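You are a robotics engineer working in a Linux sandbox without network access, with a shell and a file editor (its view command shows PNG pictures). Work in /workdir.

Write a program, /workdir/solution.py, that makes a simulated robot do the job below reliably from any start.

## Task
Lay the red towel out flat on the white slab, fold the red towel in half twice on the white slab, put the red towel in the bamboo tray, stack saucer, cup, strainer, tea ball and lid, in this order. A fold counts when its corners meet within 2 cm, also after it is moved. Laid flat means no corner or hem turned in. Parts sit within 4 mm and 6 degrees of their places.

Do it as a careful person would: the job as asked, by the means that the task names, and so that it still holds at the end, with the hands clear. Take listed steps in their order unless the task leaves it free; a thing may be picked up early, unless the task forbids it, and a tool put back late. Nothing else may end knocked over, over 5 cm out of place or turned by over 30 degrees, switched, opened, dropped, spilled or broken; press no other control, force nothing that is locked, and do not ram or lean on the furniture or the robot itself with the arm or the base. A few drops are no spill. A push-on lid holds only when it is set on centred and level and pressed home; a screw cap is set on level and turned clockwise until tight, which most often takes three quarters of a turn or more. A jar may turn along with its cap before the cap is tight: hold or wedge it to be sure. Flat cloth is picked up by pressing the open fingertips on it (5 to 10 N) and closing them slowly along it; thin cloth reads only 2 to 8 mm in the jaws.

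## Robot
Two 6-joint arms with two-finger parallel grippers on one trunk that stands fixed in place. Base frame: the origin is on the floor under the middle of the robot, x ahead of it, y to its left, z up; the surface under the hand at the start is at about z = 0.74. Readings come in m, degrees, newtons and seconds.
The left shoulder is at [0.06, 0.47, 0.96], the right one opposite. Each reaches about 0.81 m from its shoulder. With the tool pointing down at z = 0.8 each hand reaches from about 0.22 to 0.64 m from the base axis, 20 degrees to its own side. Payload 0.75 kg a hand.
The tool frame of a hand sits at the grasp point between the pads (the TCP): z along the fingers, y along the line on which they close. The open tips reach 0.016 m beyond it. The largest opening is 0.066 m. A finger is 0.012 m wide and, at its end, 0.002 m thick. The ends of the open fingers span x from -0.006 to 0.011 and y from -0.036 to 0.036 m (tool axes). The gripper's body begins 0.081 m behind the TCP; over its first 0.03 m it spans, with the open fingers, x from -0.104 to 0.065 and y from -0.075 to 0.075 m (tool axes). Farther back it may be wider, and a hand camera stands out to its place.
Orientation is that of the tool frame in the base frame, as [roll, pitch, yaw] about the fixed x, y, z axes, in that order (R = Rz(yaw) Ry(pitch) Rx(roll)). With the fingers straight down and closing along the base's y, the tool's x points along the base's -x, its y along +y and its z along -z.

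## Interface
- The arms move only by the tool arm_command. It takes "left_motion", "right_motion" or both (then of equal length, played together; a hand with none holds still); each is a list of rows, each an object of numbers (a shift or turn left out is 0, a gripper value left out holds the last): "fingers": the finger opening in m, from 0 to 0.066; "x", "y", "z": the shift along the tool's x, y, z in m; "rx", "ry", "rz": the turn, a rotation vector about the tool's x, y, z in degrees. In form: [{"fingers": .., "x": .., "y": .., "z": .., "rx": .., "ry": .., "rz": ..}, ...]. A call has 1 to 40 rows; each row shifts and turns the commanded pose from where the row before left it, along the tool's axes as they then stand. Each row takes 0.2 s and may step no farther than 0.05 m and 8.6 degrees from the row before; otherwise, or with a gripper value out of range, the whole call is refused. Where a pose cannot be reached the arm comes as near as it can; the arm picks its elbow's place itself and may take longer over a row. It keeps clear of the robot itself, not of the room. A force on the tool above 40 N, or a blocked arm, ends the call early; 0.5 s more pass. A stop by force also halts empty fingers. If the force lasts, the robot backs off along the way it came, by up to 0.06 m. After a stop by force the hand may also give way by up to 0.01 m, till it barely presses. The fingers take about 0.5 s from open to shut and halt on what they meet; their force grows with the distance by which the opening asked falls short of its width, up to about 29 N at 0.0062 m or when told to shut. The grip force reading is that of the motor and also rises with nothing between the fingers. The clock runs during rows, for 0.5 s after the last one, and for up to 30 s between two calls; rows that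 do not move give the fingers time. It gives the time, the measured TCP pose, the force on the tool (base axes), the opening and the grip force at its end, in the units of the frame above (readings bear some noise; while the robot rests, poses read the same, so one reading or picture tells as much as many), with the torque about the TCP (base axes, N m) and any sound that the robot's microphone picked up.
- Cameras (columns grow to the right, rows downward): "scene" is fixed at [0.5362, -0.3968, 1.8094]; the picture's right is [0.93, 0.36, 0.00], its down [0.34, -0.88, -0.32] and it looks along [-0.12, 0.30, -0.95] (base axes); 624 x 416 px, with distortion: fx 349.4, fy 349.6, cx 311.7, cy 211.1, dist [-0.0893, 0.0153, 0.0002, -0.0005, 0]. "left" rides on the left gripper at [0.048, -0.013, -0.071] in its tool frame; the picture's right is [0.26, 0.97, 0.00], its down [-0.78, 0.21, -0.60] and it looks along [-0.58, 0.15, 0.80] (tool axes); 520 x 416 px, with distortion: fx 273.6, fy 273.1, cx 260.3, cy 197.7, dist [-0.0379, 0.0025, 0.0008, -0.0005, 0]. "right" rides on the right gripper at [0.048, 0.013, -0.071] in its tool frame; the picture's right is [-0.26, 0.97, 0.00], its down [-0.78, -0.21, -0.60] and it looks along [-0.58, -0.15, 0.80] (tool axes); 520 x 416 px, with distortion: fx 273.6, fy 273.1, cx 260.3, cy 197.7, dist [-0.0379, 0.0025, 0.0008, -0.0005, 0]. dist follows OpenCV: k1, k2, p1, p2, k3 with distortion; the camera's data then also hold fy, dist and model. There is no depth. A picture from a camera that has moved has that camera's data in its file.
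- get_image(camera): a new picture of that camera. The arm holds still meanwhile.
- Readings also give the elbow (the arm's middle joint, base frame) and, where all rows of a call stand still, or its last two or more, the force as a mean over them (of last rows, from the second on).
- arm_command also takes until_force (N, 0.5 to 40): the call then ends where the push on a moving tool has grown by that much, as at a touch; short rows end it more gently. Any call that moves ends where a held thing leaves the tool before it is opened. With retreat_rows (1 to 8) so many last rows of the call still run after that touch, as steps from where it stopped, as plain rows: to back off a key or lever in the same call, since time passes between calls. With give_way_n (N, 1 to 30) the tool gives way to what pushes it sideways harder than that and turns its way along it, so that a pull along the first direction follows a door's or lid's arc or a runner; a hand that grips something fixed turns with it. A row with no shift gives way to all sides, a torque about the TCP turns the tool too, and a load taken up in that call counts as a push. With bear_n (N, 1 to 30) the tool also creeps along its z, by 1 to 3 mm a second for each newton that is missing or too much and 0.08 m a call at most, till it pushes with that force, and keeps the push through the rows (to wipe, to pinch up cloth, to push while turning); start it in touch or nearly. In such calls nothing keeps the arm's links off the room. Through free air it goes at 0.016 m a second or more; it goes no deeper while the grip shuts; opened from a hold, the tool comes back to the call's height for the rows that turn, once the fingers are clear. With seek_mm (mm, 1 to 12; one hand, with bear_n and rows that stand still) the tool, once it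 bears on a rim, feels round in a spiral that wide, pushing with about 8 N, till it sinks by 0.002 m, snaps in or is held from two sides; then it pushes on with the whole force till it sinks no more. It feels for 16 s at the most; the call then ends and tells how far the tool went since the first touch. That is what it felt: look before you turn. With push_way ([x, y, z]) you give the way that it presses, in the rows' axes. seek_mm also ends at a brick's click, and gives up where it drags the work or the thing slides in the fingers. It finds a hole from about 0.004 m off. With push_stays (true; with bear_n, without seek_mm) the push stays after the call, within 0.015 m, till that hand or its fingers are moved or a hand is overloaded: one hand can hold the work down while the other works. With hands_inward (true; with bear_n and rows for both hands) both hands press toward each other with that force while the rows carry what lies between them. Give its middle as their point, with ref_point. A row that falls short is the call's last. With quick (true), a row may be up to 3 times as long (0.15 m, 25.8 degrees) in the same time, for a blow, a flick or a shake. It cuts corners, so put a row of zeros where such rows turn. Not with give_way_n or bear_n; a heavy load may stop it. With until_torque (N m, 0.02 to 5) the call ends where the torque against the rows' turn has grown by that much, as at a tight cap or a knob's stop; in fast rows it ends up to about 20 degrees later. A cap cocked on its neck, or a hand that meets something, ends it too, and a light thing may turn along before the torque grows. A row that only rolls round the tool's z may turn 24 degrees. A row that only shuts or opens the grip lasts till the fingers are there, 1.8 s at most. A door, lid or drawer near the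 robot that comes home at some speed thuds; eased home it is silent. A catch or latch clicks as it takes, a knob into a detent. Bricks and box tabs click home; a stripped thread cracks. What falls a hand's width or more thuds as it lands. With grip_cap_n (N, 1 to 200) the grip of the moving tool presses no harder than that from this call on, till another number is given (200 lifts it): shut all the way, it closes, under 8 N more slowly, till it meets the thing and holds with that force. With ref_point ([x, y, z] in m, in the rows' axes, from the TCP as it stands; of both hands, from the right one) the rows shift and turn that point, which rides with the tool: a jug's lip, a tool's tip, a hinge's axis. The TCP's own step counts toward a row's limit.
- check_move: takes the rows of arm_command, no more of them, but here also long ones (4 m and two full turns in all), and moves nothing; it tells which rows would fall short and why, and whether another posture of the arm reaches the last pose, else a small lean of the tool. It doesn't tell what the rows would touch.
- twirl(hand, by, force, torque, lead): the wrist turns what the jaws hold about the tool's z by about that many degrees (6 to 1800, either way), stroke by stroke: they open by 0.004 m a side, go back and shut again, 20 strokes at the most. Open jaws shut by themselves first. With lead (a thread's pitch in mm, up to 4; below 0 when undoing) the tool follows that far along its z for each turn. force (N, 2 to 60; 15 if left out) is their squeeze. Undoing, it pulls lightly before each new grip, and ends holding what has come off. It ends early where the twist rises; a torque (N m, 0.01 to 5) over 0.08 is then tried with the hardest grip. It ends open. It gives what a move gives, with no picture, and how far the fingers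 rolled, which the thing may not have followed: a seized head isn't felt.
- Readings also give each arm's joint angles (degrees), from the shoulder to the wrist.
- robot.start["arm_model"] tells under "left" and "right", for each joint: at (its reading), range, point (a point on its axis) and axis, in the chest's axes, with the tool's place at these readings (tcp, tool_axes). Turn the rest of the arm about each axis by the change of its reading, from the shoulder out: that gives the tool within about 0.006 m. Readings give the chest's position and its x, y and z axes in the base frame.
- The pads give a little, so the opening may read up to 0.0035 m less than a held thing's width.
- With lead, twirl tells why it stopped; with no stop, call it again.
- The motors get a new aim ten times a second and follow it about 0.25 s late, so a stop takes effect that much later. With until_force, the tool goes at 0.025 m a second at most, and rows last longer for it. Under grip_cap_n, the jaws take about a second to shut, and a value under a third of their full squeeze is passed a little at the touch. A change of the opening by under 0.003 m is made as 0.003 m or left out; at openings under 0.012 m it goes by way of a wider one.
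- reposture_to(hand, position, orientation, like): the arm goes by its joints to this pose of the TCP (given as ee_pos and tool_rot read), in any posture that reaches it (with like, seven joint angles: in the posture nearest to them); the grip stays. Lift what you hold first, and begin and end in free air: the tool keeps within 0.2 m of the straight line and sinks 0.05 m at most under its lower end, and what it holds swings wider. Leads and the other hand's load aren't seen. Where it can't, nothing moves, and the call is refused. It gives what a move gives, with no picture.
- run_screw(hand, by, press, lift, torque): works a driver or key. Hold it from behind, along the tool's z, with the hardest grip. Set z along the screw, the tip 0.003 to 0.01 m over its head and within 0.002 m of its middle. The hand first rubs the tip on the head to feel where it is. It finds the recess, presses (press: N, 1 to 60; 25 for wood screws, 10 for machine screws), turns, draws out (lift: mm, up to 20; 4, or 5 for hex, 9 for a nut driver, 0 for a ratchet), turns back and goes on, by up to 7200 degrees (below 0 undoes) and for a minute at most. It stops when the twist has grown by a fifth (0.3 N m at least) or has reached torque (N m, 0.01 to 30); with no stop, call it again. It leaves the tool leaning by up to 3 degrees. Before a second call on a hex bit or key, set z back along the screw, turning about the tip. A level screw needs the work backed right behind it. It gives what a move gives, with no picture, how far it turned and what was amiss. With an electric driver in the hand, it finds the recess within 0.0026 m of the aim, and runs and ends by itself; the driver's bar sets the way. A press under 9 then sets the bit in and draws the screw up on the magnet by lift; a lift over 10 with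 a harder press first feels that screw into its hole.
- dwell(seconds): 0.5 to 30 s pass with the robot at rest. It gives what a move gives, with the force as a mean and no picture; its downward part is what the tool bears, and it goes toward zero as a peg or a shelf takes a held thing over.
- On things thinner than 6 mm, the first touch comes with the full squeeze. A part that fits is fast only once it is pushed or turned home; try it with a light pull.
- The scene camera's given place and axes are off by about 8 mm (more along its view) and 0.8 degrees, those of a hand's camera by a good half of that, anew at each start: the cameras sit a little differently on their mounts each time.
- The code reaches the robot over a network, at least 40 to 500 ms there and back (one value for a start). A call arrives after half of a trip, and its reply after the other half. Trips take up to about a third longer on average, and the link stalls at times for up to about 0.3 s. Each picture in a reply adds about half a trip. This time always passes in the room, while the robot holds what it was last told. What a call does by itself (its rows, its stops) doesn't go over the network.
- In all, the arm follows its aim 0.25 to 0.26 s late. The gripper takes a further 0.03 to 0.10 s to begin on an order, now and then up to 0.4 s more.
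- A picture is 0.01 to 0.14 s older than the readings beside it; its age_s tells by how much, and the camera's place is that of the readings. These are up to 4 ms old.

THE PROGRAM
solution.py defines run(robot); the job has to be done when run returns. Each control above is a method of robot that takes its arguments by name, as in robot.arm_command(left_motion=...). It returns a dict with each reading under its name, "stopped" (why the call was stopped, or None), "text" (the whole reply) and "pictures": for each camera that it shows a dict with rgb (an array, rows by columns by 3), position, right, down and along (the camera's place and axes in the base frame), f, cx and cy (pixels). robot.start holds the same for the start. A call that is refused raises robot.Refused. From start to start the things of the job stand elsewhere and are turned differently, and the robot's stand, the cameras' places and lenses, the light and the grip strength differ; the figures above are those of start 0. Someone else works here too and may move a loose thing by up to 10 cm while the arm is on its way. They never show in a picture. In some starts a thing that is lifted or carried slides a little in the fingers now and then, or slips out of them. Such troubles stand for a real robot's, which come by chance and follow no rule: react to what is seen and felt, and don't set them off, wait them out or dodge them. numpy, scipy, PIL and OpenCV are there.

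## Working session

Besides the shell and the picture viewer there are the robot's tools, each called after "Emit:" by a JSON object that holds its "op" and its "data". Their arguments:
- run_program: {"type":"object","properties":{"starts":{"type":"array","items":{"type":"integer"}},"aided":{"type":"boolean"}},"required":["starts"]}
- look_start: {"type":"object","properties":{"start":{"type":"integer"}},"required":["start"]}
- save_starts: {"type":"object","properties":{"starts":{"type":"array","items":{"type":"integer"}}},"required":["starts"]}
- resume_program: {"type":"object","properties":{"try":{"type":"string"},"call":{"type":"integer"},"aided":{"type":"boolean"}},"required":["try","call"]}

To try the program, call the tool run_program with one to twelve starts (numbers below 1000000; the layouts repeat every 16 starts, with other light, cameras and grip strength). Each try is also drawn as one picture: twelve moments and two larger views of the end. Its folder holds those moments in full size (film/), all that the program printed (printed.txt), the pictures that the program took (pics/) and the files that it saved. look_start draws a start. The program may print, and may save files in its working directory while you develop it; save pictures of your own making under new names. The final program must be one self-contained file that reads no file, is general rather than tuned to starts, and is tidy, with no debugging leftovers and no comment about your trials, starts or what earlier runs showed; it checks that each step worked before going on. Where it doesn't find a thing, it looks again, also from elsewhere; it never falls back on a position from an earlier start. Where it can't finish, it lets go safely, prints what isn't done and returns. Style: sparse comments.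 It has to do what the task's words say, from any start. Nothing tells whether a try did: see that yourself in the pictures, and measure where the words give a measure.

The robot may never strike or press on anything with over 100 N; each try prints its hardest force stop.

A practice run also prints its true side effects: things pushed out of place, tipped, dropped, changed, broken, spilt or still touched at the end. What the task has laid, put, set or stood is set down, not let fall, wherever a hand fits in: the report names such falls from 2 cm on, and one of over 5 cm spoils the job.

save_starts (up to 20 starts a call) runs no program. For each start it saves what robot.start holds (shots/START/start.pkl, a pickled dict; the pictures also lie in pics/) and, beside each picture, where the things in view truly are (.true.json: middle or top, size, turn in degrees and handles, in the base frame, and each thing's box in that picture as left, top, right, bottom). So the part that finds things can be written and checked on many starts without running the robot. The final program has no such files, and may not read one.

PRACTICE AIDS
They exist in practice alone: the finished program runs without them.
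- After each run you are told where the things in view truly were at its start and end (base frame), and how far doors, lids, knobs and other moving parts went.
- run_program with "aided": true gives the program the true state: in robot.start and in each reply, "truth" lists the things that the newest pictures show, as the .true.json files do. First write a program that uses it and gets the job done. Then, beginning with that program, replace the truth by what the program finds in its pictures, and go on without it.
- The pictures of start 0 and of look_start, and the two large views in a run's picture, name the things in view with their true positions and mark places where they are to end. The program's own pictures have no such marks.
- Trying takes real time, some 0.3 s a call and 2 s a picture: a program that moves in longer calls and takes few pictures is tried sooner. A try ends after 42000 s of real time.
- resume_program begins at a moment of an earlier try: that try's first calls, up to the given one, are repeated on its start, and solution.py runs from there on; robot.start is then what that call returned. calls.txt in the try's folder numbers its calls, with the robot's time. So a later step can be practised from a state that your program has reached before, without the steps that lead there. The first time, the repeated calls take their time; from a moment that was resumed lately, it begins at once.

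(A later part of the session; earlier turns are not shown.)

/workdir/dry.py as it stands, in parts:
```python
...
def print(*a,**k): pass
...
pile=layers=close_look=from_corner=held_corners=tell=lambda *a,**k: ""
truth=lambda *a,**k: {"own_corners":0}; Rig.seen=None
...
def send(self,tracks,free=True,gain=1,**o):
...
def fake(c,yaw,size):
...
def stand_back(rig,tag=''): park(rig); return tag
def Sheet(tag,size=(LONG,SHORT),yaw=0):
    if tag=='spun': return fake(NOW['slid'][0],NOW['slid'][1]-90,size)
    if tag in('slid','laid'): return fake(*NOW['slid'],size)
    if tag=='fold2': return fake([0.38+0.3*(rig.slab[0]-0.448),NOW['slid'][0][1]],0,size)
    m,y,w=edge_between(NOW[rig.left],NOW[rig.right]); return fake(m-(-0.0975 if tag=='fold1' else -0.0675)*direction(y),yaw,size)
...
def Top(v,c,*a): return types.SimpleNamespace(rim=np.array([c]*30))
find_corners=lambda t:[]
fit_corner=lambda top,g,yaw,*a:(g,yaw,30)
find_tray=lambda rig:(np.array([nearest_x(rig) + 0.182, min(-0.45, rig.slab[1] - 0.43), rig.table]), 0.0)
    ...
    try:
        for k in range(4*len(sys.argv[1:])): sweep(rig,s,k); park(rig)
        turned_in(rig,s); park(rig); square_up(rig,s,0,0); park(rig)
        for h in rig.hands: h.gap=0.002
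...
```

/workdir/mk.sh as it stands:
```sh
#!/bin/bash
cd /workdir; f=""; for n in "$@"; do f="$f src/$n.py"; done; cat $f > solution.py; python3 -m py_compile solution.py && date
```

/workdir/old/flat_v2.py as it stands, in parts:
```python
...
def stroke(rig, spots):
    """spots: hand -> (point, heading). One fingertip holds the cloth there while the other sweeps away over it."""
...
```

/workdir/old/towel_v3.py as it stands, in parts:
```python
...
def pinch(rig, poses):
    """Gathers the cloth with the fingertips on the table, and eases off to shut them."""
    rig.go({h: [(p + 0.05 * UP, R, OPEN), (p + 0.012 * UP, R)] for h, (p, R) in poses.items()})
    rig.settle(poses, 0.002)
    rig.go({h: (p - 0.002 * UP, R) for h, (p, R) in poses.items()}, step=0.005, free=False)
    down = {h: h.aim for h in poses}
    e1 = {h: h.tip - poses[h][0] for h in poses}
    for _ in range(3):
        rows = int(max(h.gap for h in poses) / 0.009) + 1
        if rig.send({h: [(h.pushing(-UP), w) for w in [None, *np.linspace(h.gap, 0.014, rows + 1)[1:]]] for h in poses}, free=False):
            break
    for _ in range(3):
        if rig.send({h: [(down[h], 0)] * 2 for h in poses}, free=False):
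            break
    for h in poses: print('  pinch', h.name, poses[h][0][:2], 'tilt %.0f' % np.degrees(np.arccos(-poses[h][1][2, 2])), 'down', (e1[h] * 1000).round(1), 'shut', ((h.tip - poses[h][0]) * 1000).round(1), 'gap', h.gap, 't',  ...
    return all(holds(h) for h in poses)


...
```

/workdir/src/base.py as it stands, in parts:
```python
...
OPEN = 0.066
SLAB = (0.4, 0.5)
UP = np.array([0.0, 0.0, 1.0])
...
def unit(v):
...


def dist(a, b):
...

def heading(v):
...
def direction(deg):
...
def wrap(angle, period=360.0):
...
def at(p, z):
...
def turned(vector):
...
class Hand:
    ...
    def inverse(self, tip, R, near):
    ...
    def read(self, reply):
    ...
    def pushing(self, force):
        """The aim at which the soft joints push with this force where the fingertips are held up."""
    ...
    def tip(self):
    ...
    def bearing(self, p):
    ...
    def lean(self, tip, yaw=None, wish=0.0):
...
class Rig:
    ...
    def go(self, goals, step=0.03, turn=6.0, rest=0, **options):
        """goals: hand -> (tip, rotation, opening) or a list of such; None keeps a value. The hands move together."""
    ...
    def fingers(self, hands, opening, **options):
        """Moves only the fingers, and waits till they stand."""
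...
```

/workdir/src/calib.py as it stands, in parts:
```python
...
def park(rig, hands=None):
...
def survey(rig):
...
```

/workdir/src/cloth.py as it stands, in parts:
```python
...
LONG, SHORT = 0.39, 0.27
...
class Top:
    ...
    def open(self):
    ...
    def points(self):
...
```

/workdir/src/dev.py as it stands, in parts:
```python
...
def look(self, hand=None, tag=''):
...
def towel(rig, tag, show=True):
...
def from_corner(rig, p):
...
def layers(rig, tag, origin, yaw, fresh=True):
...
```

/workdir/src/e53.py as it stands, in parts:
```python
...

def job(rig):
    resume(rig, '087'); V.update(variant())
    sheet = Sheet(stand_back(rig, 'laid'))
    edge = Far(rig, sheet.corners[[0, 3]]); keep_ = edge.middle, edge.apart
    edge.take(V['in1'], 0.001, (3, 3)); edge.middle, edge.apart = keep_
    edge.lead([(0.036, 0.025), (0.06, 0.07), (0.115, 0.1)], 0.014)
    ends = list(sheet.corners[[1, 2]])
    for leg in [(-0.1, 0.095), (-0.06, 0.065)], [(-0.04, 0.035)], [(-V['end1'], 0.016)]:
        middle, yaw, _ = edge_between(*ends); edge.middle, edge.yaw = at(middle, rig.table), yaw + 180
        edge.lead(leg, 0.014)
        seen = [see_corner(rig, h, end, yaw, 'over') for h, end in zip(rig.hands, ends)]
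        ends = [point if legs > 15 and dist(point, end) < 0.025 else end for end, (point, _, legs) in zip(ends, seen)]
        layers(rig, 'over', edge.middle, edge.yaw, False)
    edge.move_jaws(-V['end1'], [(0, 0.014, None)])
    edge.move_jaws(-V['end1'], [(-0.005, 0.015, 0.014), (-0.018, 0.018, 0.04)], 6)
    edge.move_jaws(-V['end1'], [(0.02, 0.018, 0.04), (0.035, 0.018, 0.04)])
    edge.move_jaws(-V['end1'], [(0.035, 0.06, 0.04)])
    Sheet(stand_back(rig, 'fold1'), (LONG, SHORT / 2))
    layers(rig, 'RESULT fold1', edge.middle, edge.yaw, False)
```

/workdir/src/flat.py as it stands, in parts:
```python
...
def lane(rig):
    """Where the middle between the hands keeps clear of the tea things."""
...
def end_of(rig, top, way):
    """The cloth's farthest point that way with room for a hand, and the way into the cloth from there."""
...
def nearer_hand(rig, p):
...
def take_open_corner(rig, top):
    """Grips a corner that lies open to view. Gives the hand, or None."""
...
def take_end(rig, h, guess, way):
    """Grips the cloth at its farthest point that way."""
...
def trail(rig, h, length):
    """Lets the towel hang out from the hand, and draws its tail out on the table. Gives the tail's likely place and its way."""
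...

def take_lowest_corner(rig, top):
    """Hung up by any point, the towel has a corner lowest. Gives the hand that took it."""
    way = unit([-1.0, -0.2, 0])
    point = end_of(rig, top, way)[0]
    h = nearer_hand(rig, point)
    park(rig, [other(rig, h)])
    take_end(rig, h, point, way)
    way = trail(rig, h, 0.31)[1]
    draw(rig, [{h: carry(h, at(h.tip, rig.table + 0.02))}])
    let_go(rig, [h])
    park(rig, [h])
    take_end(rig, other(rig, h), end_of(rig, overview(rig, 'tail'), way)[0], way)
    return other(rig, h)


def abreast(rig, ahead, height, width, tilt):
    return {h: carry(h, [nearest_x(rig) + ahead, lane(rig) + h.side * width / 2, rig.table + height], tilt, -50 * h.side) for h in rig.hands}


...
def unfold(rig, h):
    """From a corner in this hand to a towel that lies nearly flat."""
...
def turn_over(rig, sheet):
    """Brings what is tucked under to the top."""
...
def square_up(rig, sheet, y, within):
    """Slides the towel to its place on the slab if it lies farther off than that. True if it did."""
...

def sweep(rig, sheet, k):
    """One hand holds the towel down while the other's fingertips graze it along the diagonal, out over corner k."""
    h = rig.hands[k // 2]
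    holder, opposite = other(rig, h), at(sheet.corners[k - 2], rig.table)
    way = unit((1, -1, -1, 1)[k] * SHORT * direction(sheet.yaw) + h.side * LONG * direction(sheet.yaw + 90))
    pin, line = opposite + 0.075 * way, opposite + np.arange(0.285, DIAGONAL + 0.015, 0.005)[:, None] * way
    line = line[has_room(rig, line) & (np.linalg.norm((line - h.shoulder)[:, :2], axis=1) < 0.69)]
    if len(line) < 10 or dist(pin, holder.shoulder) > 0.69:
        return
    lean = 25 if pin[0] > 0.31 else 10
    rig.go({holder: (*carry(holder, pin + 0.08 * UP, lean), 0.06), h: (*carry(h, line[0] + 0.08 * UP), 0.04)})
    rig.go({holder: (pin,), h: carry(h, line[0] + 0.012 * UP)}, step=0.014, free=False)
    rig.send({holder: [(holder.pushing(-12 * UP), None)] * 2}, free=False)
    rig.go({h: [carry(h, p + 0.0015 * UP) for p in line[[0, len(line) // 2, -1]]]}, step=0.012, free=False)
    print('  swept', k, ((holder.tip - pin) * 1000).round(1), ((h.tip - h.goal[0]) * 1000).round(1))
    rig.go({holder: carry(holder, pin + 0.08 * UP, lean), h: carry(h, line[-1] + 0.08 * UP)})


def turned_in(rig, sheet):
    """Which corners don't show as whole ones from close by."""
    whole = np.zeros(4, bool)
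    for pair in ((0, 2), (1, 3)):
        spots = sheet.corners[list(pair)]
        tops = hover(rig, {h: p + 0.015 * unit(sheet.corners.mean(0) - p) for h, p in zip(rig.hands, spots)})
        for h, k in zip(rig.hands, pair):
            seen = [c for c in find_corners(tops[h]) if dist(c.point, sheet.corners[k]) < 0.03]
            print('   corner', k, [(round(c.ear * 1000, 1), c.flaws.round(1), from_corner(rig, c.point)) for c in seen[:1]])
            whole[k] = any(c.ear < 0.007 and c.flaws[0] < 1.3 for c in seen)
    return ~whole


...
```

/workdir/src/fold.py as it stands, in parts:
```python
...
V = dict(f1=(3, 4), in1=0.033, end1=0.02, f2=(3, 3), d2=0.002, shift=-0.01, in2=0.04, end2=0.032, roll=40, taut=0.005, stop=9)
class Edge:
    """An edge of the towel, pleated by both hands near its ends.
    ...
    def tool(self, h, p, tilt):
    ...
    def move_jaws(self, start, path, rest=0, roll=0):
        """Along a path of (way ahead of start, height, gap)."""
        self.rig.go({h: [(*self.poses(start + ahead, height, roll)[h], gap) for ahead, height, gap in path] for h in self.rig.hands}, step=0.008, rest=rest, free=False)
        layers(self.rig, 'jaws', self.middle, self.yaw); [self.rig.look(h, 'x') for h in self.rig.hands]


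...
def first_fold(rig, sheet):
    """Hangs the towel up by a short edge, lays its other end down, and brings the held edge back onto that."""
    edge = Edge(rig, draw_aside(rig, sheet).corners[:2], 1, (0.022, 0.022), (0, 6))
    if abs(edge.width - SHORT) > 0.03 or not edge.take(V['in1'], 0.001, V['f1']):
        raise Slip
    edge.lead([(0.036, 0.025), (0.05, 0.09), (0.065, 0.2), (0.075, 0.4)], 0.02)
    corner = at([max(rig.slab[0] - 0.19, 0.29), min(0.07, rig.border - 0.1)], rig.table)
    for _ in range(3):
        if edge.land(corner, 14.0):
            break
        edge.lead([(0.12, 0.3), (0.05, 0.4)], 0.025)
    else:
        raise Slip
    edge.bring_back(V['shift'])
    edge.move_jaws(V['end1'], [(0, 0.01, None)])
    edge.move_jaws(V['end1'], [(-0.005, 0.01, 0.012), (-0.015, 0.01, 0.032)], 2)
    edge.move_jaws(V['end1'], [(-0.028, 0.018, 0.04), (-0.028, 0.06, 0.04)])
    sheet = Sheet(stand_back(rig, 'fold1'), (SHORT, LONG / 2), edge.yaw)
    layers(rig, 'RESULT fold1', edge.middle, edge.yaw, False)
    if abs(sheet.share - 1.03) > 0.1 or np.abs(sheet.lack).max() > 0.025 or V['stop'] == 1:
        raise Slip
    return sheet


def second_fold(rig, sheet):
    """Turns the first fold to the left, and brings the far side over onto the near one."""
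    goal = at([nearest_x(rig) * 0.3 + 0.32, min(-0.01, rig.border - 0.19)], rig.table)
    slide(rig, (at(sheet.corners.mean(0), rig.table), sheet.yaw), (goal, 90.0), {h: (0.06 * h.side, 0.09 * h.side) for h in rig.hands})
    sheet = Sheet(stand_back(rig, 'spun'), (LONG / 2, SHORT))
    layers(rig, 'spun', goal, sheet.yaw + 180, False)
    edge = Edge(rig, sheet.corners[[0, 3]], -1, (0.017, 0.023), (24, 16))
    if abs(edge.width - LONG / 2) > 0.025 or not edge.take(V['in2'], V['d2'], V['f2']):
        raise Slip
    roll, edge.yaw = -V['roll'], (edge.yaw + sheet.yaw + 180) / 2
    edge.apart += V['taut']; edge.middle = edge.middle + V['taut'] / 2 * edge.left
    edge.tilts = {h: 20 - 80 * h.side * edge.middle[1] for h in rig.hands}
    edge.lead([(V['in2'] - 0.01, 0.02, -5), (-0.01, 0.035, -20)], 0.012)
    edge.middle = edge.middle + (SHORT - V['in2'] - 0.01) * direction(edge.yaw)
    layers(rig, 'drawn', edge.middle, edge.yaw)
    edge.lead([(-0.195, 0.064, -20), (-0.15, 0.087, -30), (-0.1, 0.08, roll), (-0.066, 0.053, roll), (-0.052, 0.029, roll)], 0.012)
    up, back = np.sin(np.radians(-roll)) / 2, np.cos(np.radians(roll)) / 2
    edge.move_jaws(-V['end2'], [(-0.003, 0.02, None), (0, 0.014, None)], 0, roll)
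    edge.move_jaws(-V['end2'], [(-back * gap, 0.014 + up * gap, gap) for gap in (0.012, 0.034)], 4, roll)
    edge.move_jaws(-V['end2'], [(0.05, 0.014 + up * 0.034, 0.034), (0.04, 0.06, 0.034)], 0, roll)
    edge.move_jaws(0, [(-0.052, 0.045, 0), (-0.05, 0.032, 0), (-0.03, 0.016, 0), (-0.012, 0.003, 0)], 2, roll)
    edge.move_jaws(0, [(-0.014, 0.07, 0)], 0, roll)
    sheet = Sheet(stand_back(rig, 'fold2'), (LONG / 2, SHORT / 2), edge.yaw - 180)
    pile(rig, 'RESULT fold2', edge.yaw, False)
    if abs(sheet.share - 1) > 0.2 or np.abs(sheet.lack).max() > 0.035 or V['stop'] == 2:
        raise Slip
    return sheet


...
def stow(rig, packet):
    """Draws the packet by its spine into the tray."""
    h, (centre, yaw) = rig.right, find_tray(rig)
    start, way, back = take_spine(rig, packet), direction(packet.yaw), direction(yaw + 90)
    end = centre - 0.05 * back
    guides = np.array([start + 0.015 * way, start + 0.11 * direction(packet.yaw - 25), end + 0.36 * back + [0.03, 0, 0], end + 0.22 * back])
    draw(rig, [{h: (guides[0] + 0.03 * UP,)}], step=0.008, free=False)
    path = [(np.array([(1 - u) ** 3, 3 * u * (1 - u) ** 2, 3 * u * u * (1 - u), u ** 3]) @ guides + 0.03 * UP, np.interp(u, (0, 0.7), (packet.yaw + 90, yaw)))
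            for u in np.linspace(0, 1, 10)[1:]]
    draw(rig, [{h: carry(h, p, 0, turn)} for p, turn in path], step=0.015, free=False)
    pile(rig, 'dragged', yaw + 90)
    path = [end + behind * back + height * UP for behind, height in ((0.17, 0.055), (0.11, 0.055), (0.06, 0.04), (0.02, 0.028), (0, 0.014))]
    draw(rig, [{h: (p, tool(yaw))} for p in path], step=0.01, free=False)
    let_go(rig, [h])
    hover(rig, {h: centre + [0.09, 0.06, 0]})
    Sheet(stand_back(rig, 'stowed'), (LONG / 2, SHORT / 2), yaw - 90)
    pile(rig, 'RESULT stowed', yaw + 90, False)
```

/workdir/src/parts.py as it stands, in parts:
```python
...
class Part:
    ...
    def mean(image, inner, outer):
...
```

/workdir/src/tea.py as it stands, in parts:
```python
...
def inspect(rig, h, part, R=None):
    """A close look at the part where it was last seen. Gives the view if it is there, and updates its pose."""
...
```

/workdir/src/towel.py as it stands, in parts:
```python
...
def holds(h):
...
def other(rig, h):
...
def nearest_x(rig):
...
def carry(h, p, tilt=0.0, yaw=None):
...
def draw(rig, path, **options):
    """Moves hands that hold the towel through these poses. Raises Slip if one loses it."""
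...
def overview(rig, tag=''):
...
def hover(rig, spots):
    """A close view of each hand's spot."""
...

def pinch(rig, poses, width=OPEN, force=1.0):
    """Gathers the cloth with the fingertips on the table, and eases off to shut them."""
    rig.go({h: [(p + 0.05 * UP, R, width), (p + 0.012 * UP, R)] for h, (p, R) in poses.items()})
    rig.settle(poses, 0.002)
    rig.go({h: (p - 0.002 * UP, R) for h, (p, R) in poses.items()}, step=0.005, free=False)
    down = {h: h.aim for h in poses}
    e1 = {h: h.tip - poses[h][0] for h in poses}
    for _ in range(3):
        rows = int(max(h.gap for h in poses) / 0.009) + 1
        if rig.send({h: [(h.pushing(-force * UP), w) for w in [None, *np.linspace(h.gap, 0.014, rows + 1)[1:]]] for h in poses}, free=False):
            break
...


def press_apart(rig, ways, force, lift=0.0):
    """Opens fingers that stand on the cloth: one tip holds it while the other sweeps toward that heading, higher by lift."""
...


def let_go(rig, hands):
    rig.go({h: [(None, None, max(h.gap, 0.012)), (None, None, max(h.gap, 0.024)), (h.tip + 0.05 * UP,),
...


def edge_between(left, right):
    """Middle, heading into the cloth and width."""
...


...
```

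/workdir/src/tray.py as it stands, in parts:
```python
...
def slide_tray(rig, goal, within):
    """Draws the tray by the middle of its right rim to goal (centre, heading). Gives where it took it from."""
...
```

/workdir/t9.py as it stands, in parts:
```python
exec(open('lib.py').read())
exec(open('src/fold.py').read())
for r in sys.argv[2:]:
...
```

View /workdir/v/m.png

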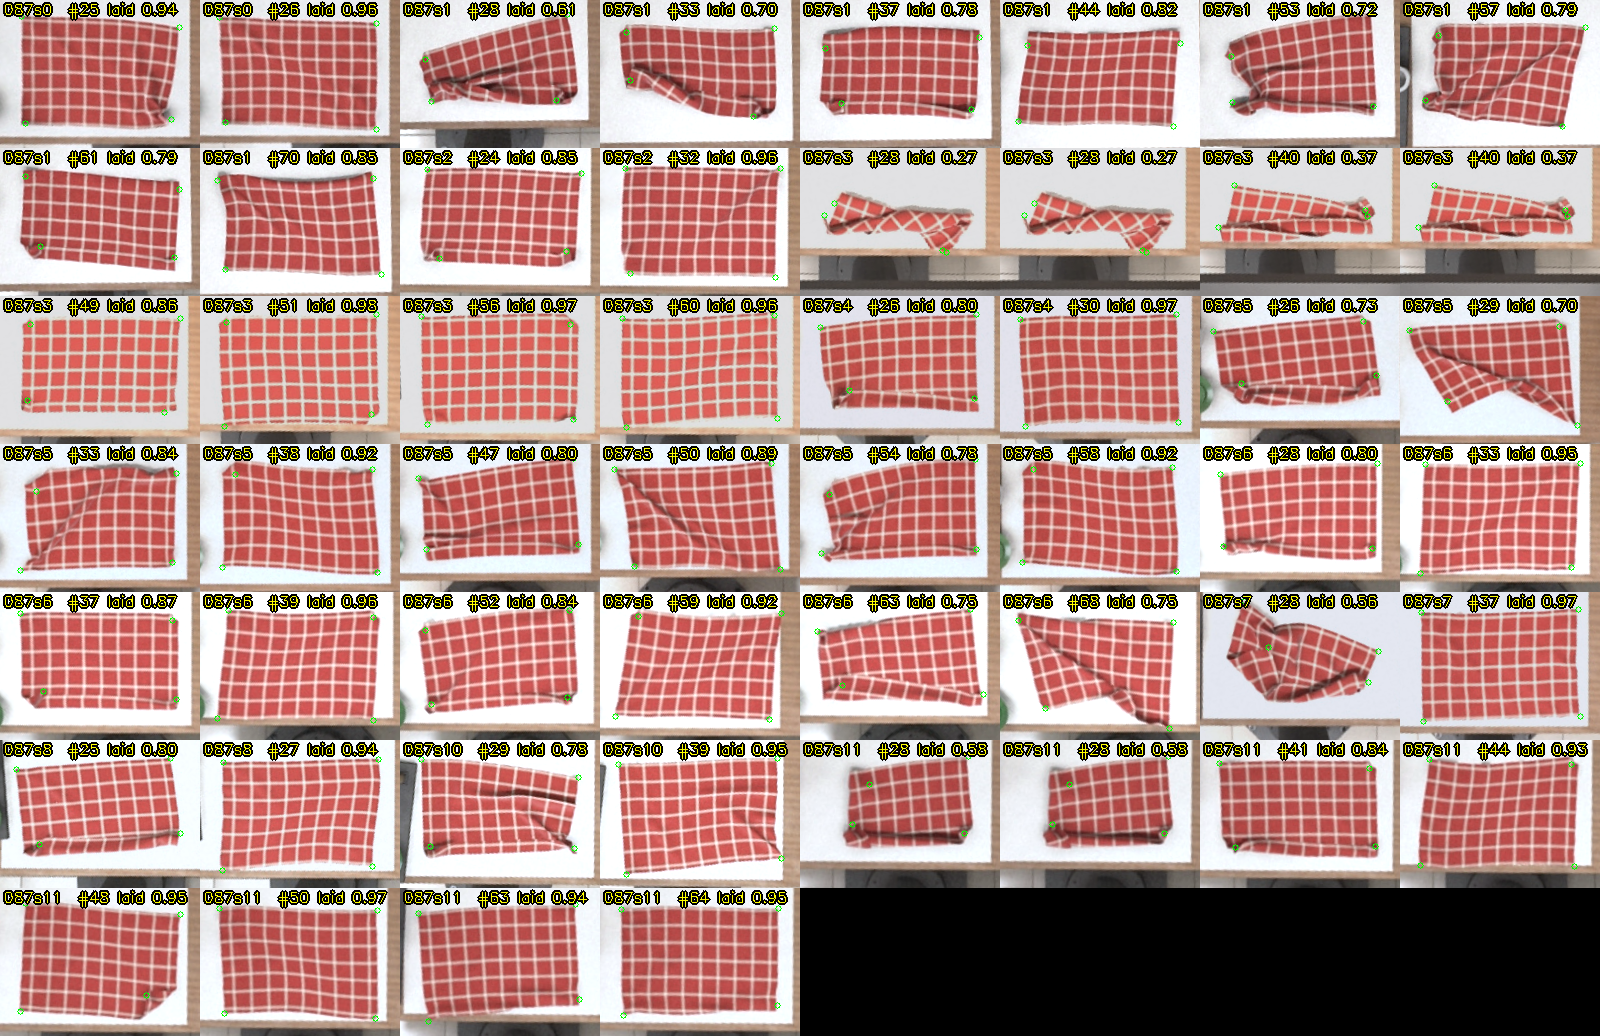

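```bash
cd /workdir; cp src/flat.py old/flat_v2.py; python3 - <<'E'
s=open('src/flat.py').read()
a=s.index('def take_lowest_corner'); b=s.index('def abreast')
s=s[:a]+'''def take_near_end(rig, top):
    way = unit([-1.0, -0.2, 0])
    point = end_of(rig, top, way)[0]
    h = nearer_hand(rig, point)
    park(rig, [other(rig, h)])
    take_end(rig, h, point, way)
    return h


def take_top_layer(rig, top):
    """A pinch in the middle of folded cloth takes its top layer alone."""
    middle = top.points[ndimage.distance_transform_edt(top.cloth)[top.cloth].argmax()]
    h, floor = nearer_hand(rig, middle), 0.006 * (rig.slab[1] - middle[1] > 0.33)
    for force in (2.0, 4.0, 6.0):
        if pinch(rig, {h: carry(h, at(middle, rig.table + floor + 0.003))}, force):
            return h
        let_go(rig, [h])
    raise Slip


def take_lowest_corner(rig, h):
    """Hung up by any point from this hand, the towel has a corner lowest. Gives the hand that took it."""
    way = trail(rig, h, 0.31)[1]
    draw(rig, [{h: carry(h, at(h.tip, rig.table + 0.02))}])
    let_go(rig, [h])
    park(rig, [h])
    tail = end_of(rig, overview(rig, 'tail'), way)[0]
    h = nearer_hand(rig, tail - [0, 0.08 * h.side, 0])
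    take_end(rig, h, tail, way)
    return h


'''+s[b:]
s=s.replace("def sweep(rig, sheet, k):","def sweep(rig, sheet, k, height):").replace("carry(h, p + 0.0015 * UP)","carry(h, p + height * UP)").replace("print('  swept', k,","print('  swept', k, height,").replace("axis=1) < 0.69)]","axis=1) < 0.68)]")
a=s.index('def turned_in')
s=s[:a]+'''def stroke(rig, h, corner):
    """Opens the fingers on the cloth: one tip holds it down while the other pushes the corner's ear out."""
    way, pin = -corner.inward, at(corner.point + (0.02 + 2 * corner.ear) * corner.inward, rig.table)
    yaw = h.bearing(pin) + wrap(heading(way) + 90 - h.bearing(pin), 180)
    R = h.lean(max(pin, pin + 0.035 * way, key=lambda p: dist(p, h.shoulder)), yaw)
    rig.go({h: [(pin + 0.07 * UP, R, 0), (pin + 0.015 * UP,)]})
    rig.go({h: (pin,)}, step=0.006, free=False)
    track = []
    for gap in [*np.linspace(0, OPEN, 9), OPEN]:
        h.aim = h.inverse(pin + gap / 2 * way, turned(0.0018 / max(gap, 0.04) * np.cross(way, UP)) @ R, h.aim + h.offset) - h.offset
        track.append((h.pushing(-4 * UP), gap))
    for _ in range(3):
        if rig.send({h: track[int(8 * h.gap / OPEN):]}, free=False):
            break
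    print('  stroked', h.name, corner.ear, h.gap)
    rig.go({h: (h.tip + 0.07 * UP,)}, step=0.02)


def close_corners(rig, sheet):
    """The corners as seen from close by, None for one that doesn't show as a right angle."""
    found = [None] * 4
    for pair in ((0, 2), (1, 3)):
        spots = sheet.corners[list(pair)]
        tops = hover(rig, {h: p + 0.015 * unit(sheet.corners.mean(0) - p) for h, p in zip(rig.hands, spots)})
        for h, k in zip(rig.hands, pair):
            seen = [c for c in find_corners(tops[h]) if dist(c.point, sheet.corners[k]) < 0.035]
            print('   corner', k, [(round(c.ear * 1000, 1), c.flaws.round(1), from_corner(rig, c.point)) for c in seen[:1]])
            found[k] = next((c for c in seen if c.flaws[0] < 1.3), None)
    return found


def smooth(rig):
    """Sweeps out the worst corner, ever closer to the table, for as long as that helps. Gives the sheet and whether it lies flat."""
    before, vain, last = np.full(4, np.inf), np.zeros(4, int), None
    for steps_left in range(9, -1, -1):
        sheet = Sheet(stand_back(rig, 'laid'))
        if sheet.share < 0.55 or abs(sheet.lack[3]) > 0.08:
            break
        if square_up(rig, sheet, lane(rig), 0.05):
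            sheet = Sheet(stand_back(rig, 'laid'))
        flaws = np.maximum(sheet.lack, 0) + 0.5 * sheet.dents
        faults, corners = flaws + np.roll(flaws, 1) + 0.001 * np.maximum(sheet.angles - 105, 0), [None] * 4
        if sheet.share > 0.955 and sheet.lack.max() < 0.03 and sheet.dents.max() < 0.02:
            corners = close_corners(rig, sheet)
            ears = np.array([c is None or c.ear > 0.007 for c in corners])
            if not ears.any() and sheet.lack.max() < 0.02 and sheet.dents.max() < 0.016:
                return sheet, True
            faults, corners = faults + 0.06 * ears, [c if ear else None for c, ear in zip(corners, ears)]
        if last is not None:
            vain[last] += faults[last] > 0.8 * before[last]
        worth = faults * [0.7, 1, 1, 0.7] * (vain < [1, 2, 2, 1])
        last, before = int(worth.argmax()), faults
        if worth[last] < 0.45 * faults.max() or not steps_left:
            break
        if corners[last]:
            park(rig, [rig.hands[1 - last // 2]])
            stroke(rig, rig.hands[last // 2], corners[last])
        else:
            sweep(rig, sheet, last, 0.0015 if vain[last] else 0.0035)
    return sheet, False


def flatten(rig, folded):
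    top = stand_back(rig, 'state')
    h = None if folded else take_open_corner(rig, top)
    unfold(rig, h or take_lowest_corner(rig, (take_top_layer if folded else take_near_end)(rig, top)))
    for turns_left in (2, 1, 0):
        sheet, flat = smooth(rig)
        if flat:
            break
        if not turns_left or sheet.share < 0.95 - 0.2 * turns_left or abs(sheet.lack[3]) > 0.06:
            raise Slip
        turn_over(rig, sheet)
    if np.any(np.abs(sheet.corners - rig.slab)[:, :2] > np.array(SLAB) / 2):
        square_up(rig, sheet, min(rig.slab[1] - 0.035, rig.border - 0.21), 0)
        sheet = Sheet(stand_back(rig, 'laid'))
    return sheet
'''
open('src/flat.py','w').write(s)
s=open('src/towel.py').read()
a=s.index('def press_apart'); b=s.index('def let_go')
s=s[:a]+s[b:]
s=s.replace("def pinch(rig, poses, width=OPEN, force=1.0):","def pinch(rig, poses, force=1.0):").replace("(p + 0.05 * UP, R, width)","(p + 0.05 * UP, R, OPEN)")
s=s.replace("def edge_between",'''def put_down(rig):
    """Lowers what the hands hold onto the table and lets go."""
    holding = [h for h in rig.hands if holds(h)]
    for hands in [h for h in rig.hands if h not in holding], holding:
        high = [h for h in hands if holds(h) and h.tip[2] > rig.table + 0.04]
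        if high:
            rig.go({h: (at(h.tip, rig.table + 0.035),) for h in high}, step=0.02, free=False)
        if hands:
            rig.fingers(hands, 0.03)
            rig.go({h: (at(h.tip, max(h.tip[2], rig.table + 0.14)),) for h in hands})
            park(rig, hands)


def edge_between''')
open('src/towel.py','w').write(s)
s=open('src/fold.py').read()
s=s.replace("(-0.028, 0.06, 0.04)])\n","(-0.028, 0.045, 0.04)])\n    edge.move_jaws(0.016, [(0.008, 0.04, 0.02), (0.006, 0.02, 0.02), (0, 0.001, 0.02)], 1)\n    edge.move_jaws(0.016, [(0, 0.06, 0.02)])\n")
s=s.replace("    edge = Edge(rig, sheet.corners[[0, 3]], -1","    inspect(rig, sheet, 'half')\n    edge = Edge(rig, sheet.corners[[0, 3]], -1")
s=s.replace("    pile(rig, 'RESULT fold2', edge.yaw, False)\n","    pile(rig, 'RESULT fold2', edge.yaw, False); inspect(rig, sheet, 'packet')\n")
s=s.replace("    hover(rig, {h: centre + [0.09, 0.06, 0]})\n    Sheet(stand_back(rig, 'stowed'), (LONG / 2, SHORT / 2), yaw - 90)\n    pile(rig, 'RESULT stowed', yaw + 90, False)","    sheet = Sheet(stand_back(rig, 'stowed'), (LONG / 2, SHORT / 2), yaw - 90)\n    pile(rig, 'RESULT stowed', yaw + 90, False); inspect(rig, sheet, 'intray')")
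s=s.replace("layers(self.rig, 'jaws', self.middle, self.yaw); [self.rig.look(h, 'x') for h in self.rig.hands]","layers(self.rig, 'jaws', self.middle, self.yaw)")
s=s.replace("'RESULT fold1'","'fold1'").replace("'RESULT fold2'","'fold2'").replace("'RESULT stowed'","'stowed'")
open('src/fold.py','w').write(s)
open('src/dev.py','a').write('''def inspect(rig, sheet, tag):
    L, R = rig.hands; c = sheet.corners; inn = lambda p: at(p + 0.015 * unit(c.mean(0) - p), rig.table)
    for spots in {'half': [{L: c[1], R: c[2]}], 'packet': [{L: c[1], R: c[2]}], 'intray': [{R: c[1]}, {R: c[2]}]}[tag]:
        for t in (10, 40)[:1 + (tag != 'half')]:
            ps = {h: tool(-90 * h.side if tag != 'intray' else 0, t) for h in spots}
            rig.go({h: (inn(p) - (0.1 if t < 20 else 0.06) * ps[h][:, 2] + (0.02 if t < 20 else 0) * ps[h][:, 0], ps[h], OPEN) for h, p in spots.items()}, rest=1)
            for h in spots: rig.look(h, tag)
    if tag != 'half': rig.go({h: (h.tip + 0.08 * UP,) for h in spots}); park(rig, [L])
''')
open('src/e54.py','w').write('''
def job(rig):
    import traceback
    survey(rig); park(rig)
    home = slide_tray(rig, (np.array([nearest_x(rig) + 0.182, min(-0.45, rig.slab[1] - 0.43), rig.table]), 0.0), 0.02)
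    folded = False
    for _ in range(8):
        if rig.last['clock'] > 650: break
        try:
            was, folded = folded, False
            sheet = flatten(rig, was); folded = True
            t = truth(rig, reply=rig.seen); print('FLAT', t and t['lies_open'], t and t['top_z'], rig.last['clock'])
            stow(rig, second_fold(rig, first_fold(rig, sheet)))
        except (Slip, Trouble) as e:
            print('FAILED', e, [l.split(' in ')[-1] + l.split(',')[1][5:] for l in traceback.format_exc().split('\\n') if 'File' in l][1:], rig.last['clock']); put_down(rig)
''')
s=open('dry.py').read()
s=s.replace("sweep(rig,s,k)","sweep(rig,s,k,0.002); park(rig); stroke(rig,rig.hands[k//2],types.SimpleNamespace(point=s.corners[k],ear=0.015,inward=direction(225+90*k)))").replace("turned_in(","close_corners(")
s=s.replace("find_corners=lambda","exec('def inspect'+open('src/dev.py').read().split('def inspect')[1])\nfind_corners=lambda")
s=s.replace("    if tag=='fold2'","    if tag=='stowed': return fake(find_tray(rig)[0],yaw,size)\n    if tag=='fold2'")
open('dry.py','w').write(s)
E
python3 dry.py 1 | tail -50; grep -n "press_apart" src/{tea,parts,tray,fold,flat}.py; ./mk.sh base cam calib cloth dev towel flat tray fold e54
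```

```text
== 0.448 -0.02 0.24
  sweep:1043                                 apart 54 joint 3.1 stand 33 low 16 tilt 20
  sweep:1044                                 apart 48 joint 4.3 stand 14 low 16 tilt 6
  first_fold:1327/take:1257                  apart 89 joint 0.2 stand 13 low 35 tilt 21
  land:1286/swing:1281                       apart 101 joint 0.0 stand 301 low 409 tilt 47
  second_fold:1366                           apart 16 joint 0.2 stand 46 low 46 tilt 44
  second_fold:1370/move_jaws:1310            apart 22 joint 8.7 stand -17 low 42 tilt 44
  second_fold:1371/move_jaws:1310            apart 22 joint 6.5 stand -4 low 20 tilt 44
  second_fold:1372/move_jaws:1310            apart 22 joint 9.2 stand 6 low 27 tilt 44
  stow:1422/inspect:6                        apart 761 joint 0.0 stand 12 low 67 tilt 42
== 0.448 0.03 0.145
  sweep:1042                                 apart 32 joint 0.0 stand 39 low 44 tilt 25
  sweep:1043                                 apart 61 joint 1.7 stand 31 low 14 tilt 20
  sweep:1044                                 apart 55 joint 4.2 stand 13 low 14 tilt 14
  first_fold:1327/take:1257                  apart 97 joint 0.4 stand 11 low 33 tilt 23
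  first_fold:1329                            apart 65 joint 1.6 stand 17 low 59 tilt 51
  second_fold:1366                           apart 16 joint 0.1 stand 46 low 46 tilt 44
  second_fold:1370/move_jaws:1310            apart 22 joint 8.5 stand -17 low 42 tilt 44
  second_fold:1371/move_jaws:1310            apart 22 joint 6.3 stand -4 low 20 tilt 44
  second_fold:1372/move_jaws:1310            apart 22 joint 9.1 stand 6 low 27 tilt 44
  stow:1422/inspect:6                        apart 761 joint 0.0 stand 12 low 67 tilt 42
== 0.448 0.08 0.2
  sweep:1043                                 apart 57 joint 2.0 stand 34 low 17 tilt 19
  sweep:1044                                 apart 51 joint 4.6 stand 15 low 17 tilt 2
  first_fold:1327/take:1257                  apart 89 joint 0.2 stand 13 low 35 tilt 21
  land:1286/swing:1281                       apart 101 joint 0.0 stand 301 low 409 tilt 47
  second_fold:1366                           apart 16 joint 0.2 stand 46 low 46 tilt 44
  second_fold:1370/move_jaws:1310            apart 22 joint 8.7 stand -17 low 42 tilt 44
  second_fold:1371/move_jaws:1310            apart 22 joint 6.5 stand -4 low 20 tilt 44
  second_fold:1372/move_jaws:1310            apart 22 joint 9.2 stand 6 low 27 tilt 44
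  stow:1422/inspect:6                        apart 761 joint 0.0 stand 12 low 67 tilt 42
== 0.498 -0.07 0.23
  sweep:1043                                 apart 65 joint 2.5 stand 64 low 9 tilt 20
  sweep:1044                                 apart 63 joint 4.4 stand 51 low 9 tilt 25
  first_fold:1329                            apart 54 joint 3.5 stand 23 low 59 tilt 50
  second_fold:1366                           apart 14 joint 0.1 stand 61 low 45 tilt 45
  second_fold:1370/move_jaws:1310            apart 22 joint 6.7 stand -9 low 41 tilt 45
  second_fold:1371/move_jaws:1310            apart 22 joint 4.5 stand 9 low 19 tilt 45
  stow:1422/inspect:8                        apart 804 joint 0.1 stand 65 low 97 tilt 44
== 0.498 0.03 0.24
  sweep:1043                                 apart 62 joint 3.0 stand 70 low 15 tilt 19
  sweep:1044                                 apart 55 joint 4.0 stand 54 low 15 tilt 7
  first_fold:1329                            apart 56 joint 4.2 stand 22 low 59 tilt 50
  second_fold:1366                           apart 12 joint 0.4 stand 61 low 46 tilt 44
  second_fold:1370/move_jaws:1310            apart 22 joint 7.4 stand -9 low 42 tilt 44
  second_fold:1371/move_jaws:1310            apart 22 joint 5.2 stand 10 low 20 tilt 44
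  stow:1422/inspect:6                        apart 763 joint 0.2 stand 61 low 61 tilt 44
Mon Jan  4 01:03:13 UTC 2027
```

```bash
cd /workdir; python3 - <<'E'
s=open('src/fold.py').read()
s=s.replace("[(0.05, 0.014 + up * 0.034, 0.034), (0.04, 0.06, 0.034)]","[(0.036, 0.014 + up * 0.034, 0.034), (0.036, 0.05, 0.016)]")
s=s.replace("(-0.01, 0.035, -20)]","(-0.02, 0.035, -20)]").replace("(SHORT - V['in2'] - 0.01)","(SHORT - V['in2'] - 0.02)")
open('src/fold.py','w').write(s)
E
python3 dry.py | grep -E "==|second"; ./mk.sh base cam calib cloth dev towel flat tray fold e54; cat dog.txt
```

```text
== 0.448 -0.02 0.24
  second_fold:1366                           apart 14 joint 0.0 stand 56 low 46 tilt 44
  second_fold:1370/move_jaws:1310            apart 22 joint 7.8 stand 0 low 42 tilt 44
  second_fold:1371/move_jaws:1310            apart 22 joint 5.6 stand 7 low 20 tilt 44
== 0.448 0.03 0.145
  second_fold:1366                           apart 14 joint 0.1 stand 56 low 46 tilt 44
  second_fold:1370/move_jaws:1310            apart 22 joint 7.6 stand 0 low 42 tilt 44
  second_fold:1371/move_jaws:1310            apart 22 joint 5.4 stand 7 low 20 tilt 44
== 0.448 0.08 0.2
  second_fold:1366                           apart 14 joint 0.0 stand 56 low 46 tilt 44
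  second_fold:1370/move_jaws:1310            apart 22 joint 7.8 stand 0 low 42 tilt 44
  second_fold:1371/move_jaws:1310            apart 22 joint 5.6 stand 7 low 20 tilt 44
== 0.498 -0.07 0.23
  second_fold:1366                           apart 10 joint 0.4 stand 71 low 45 tilt 45
  second_fold:1371/move_jaws:1310            apart 22 joint 3.6 stand 22 low 19 tilt 45
== 0.498 0.03 0.24
  second_fold:1366                           apart 10 joint 0.4 stand 71 low 46 tilt 44
  second_fold:1371/move_jaws:1310            apart 22 joint 4.3 stand 22 low 20 tilt 44
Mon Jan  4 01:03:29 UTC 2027
4200
```

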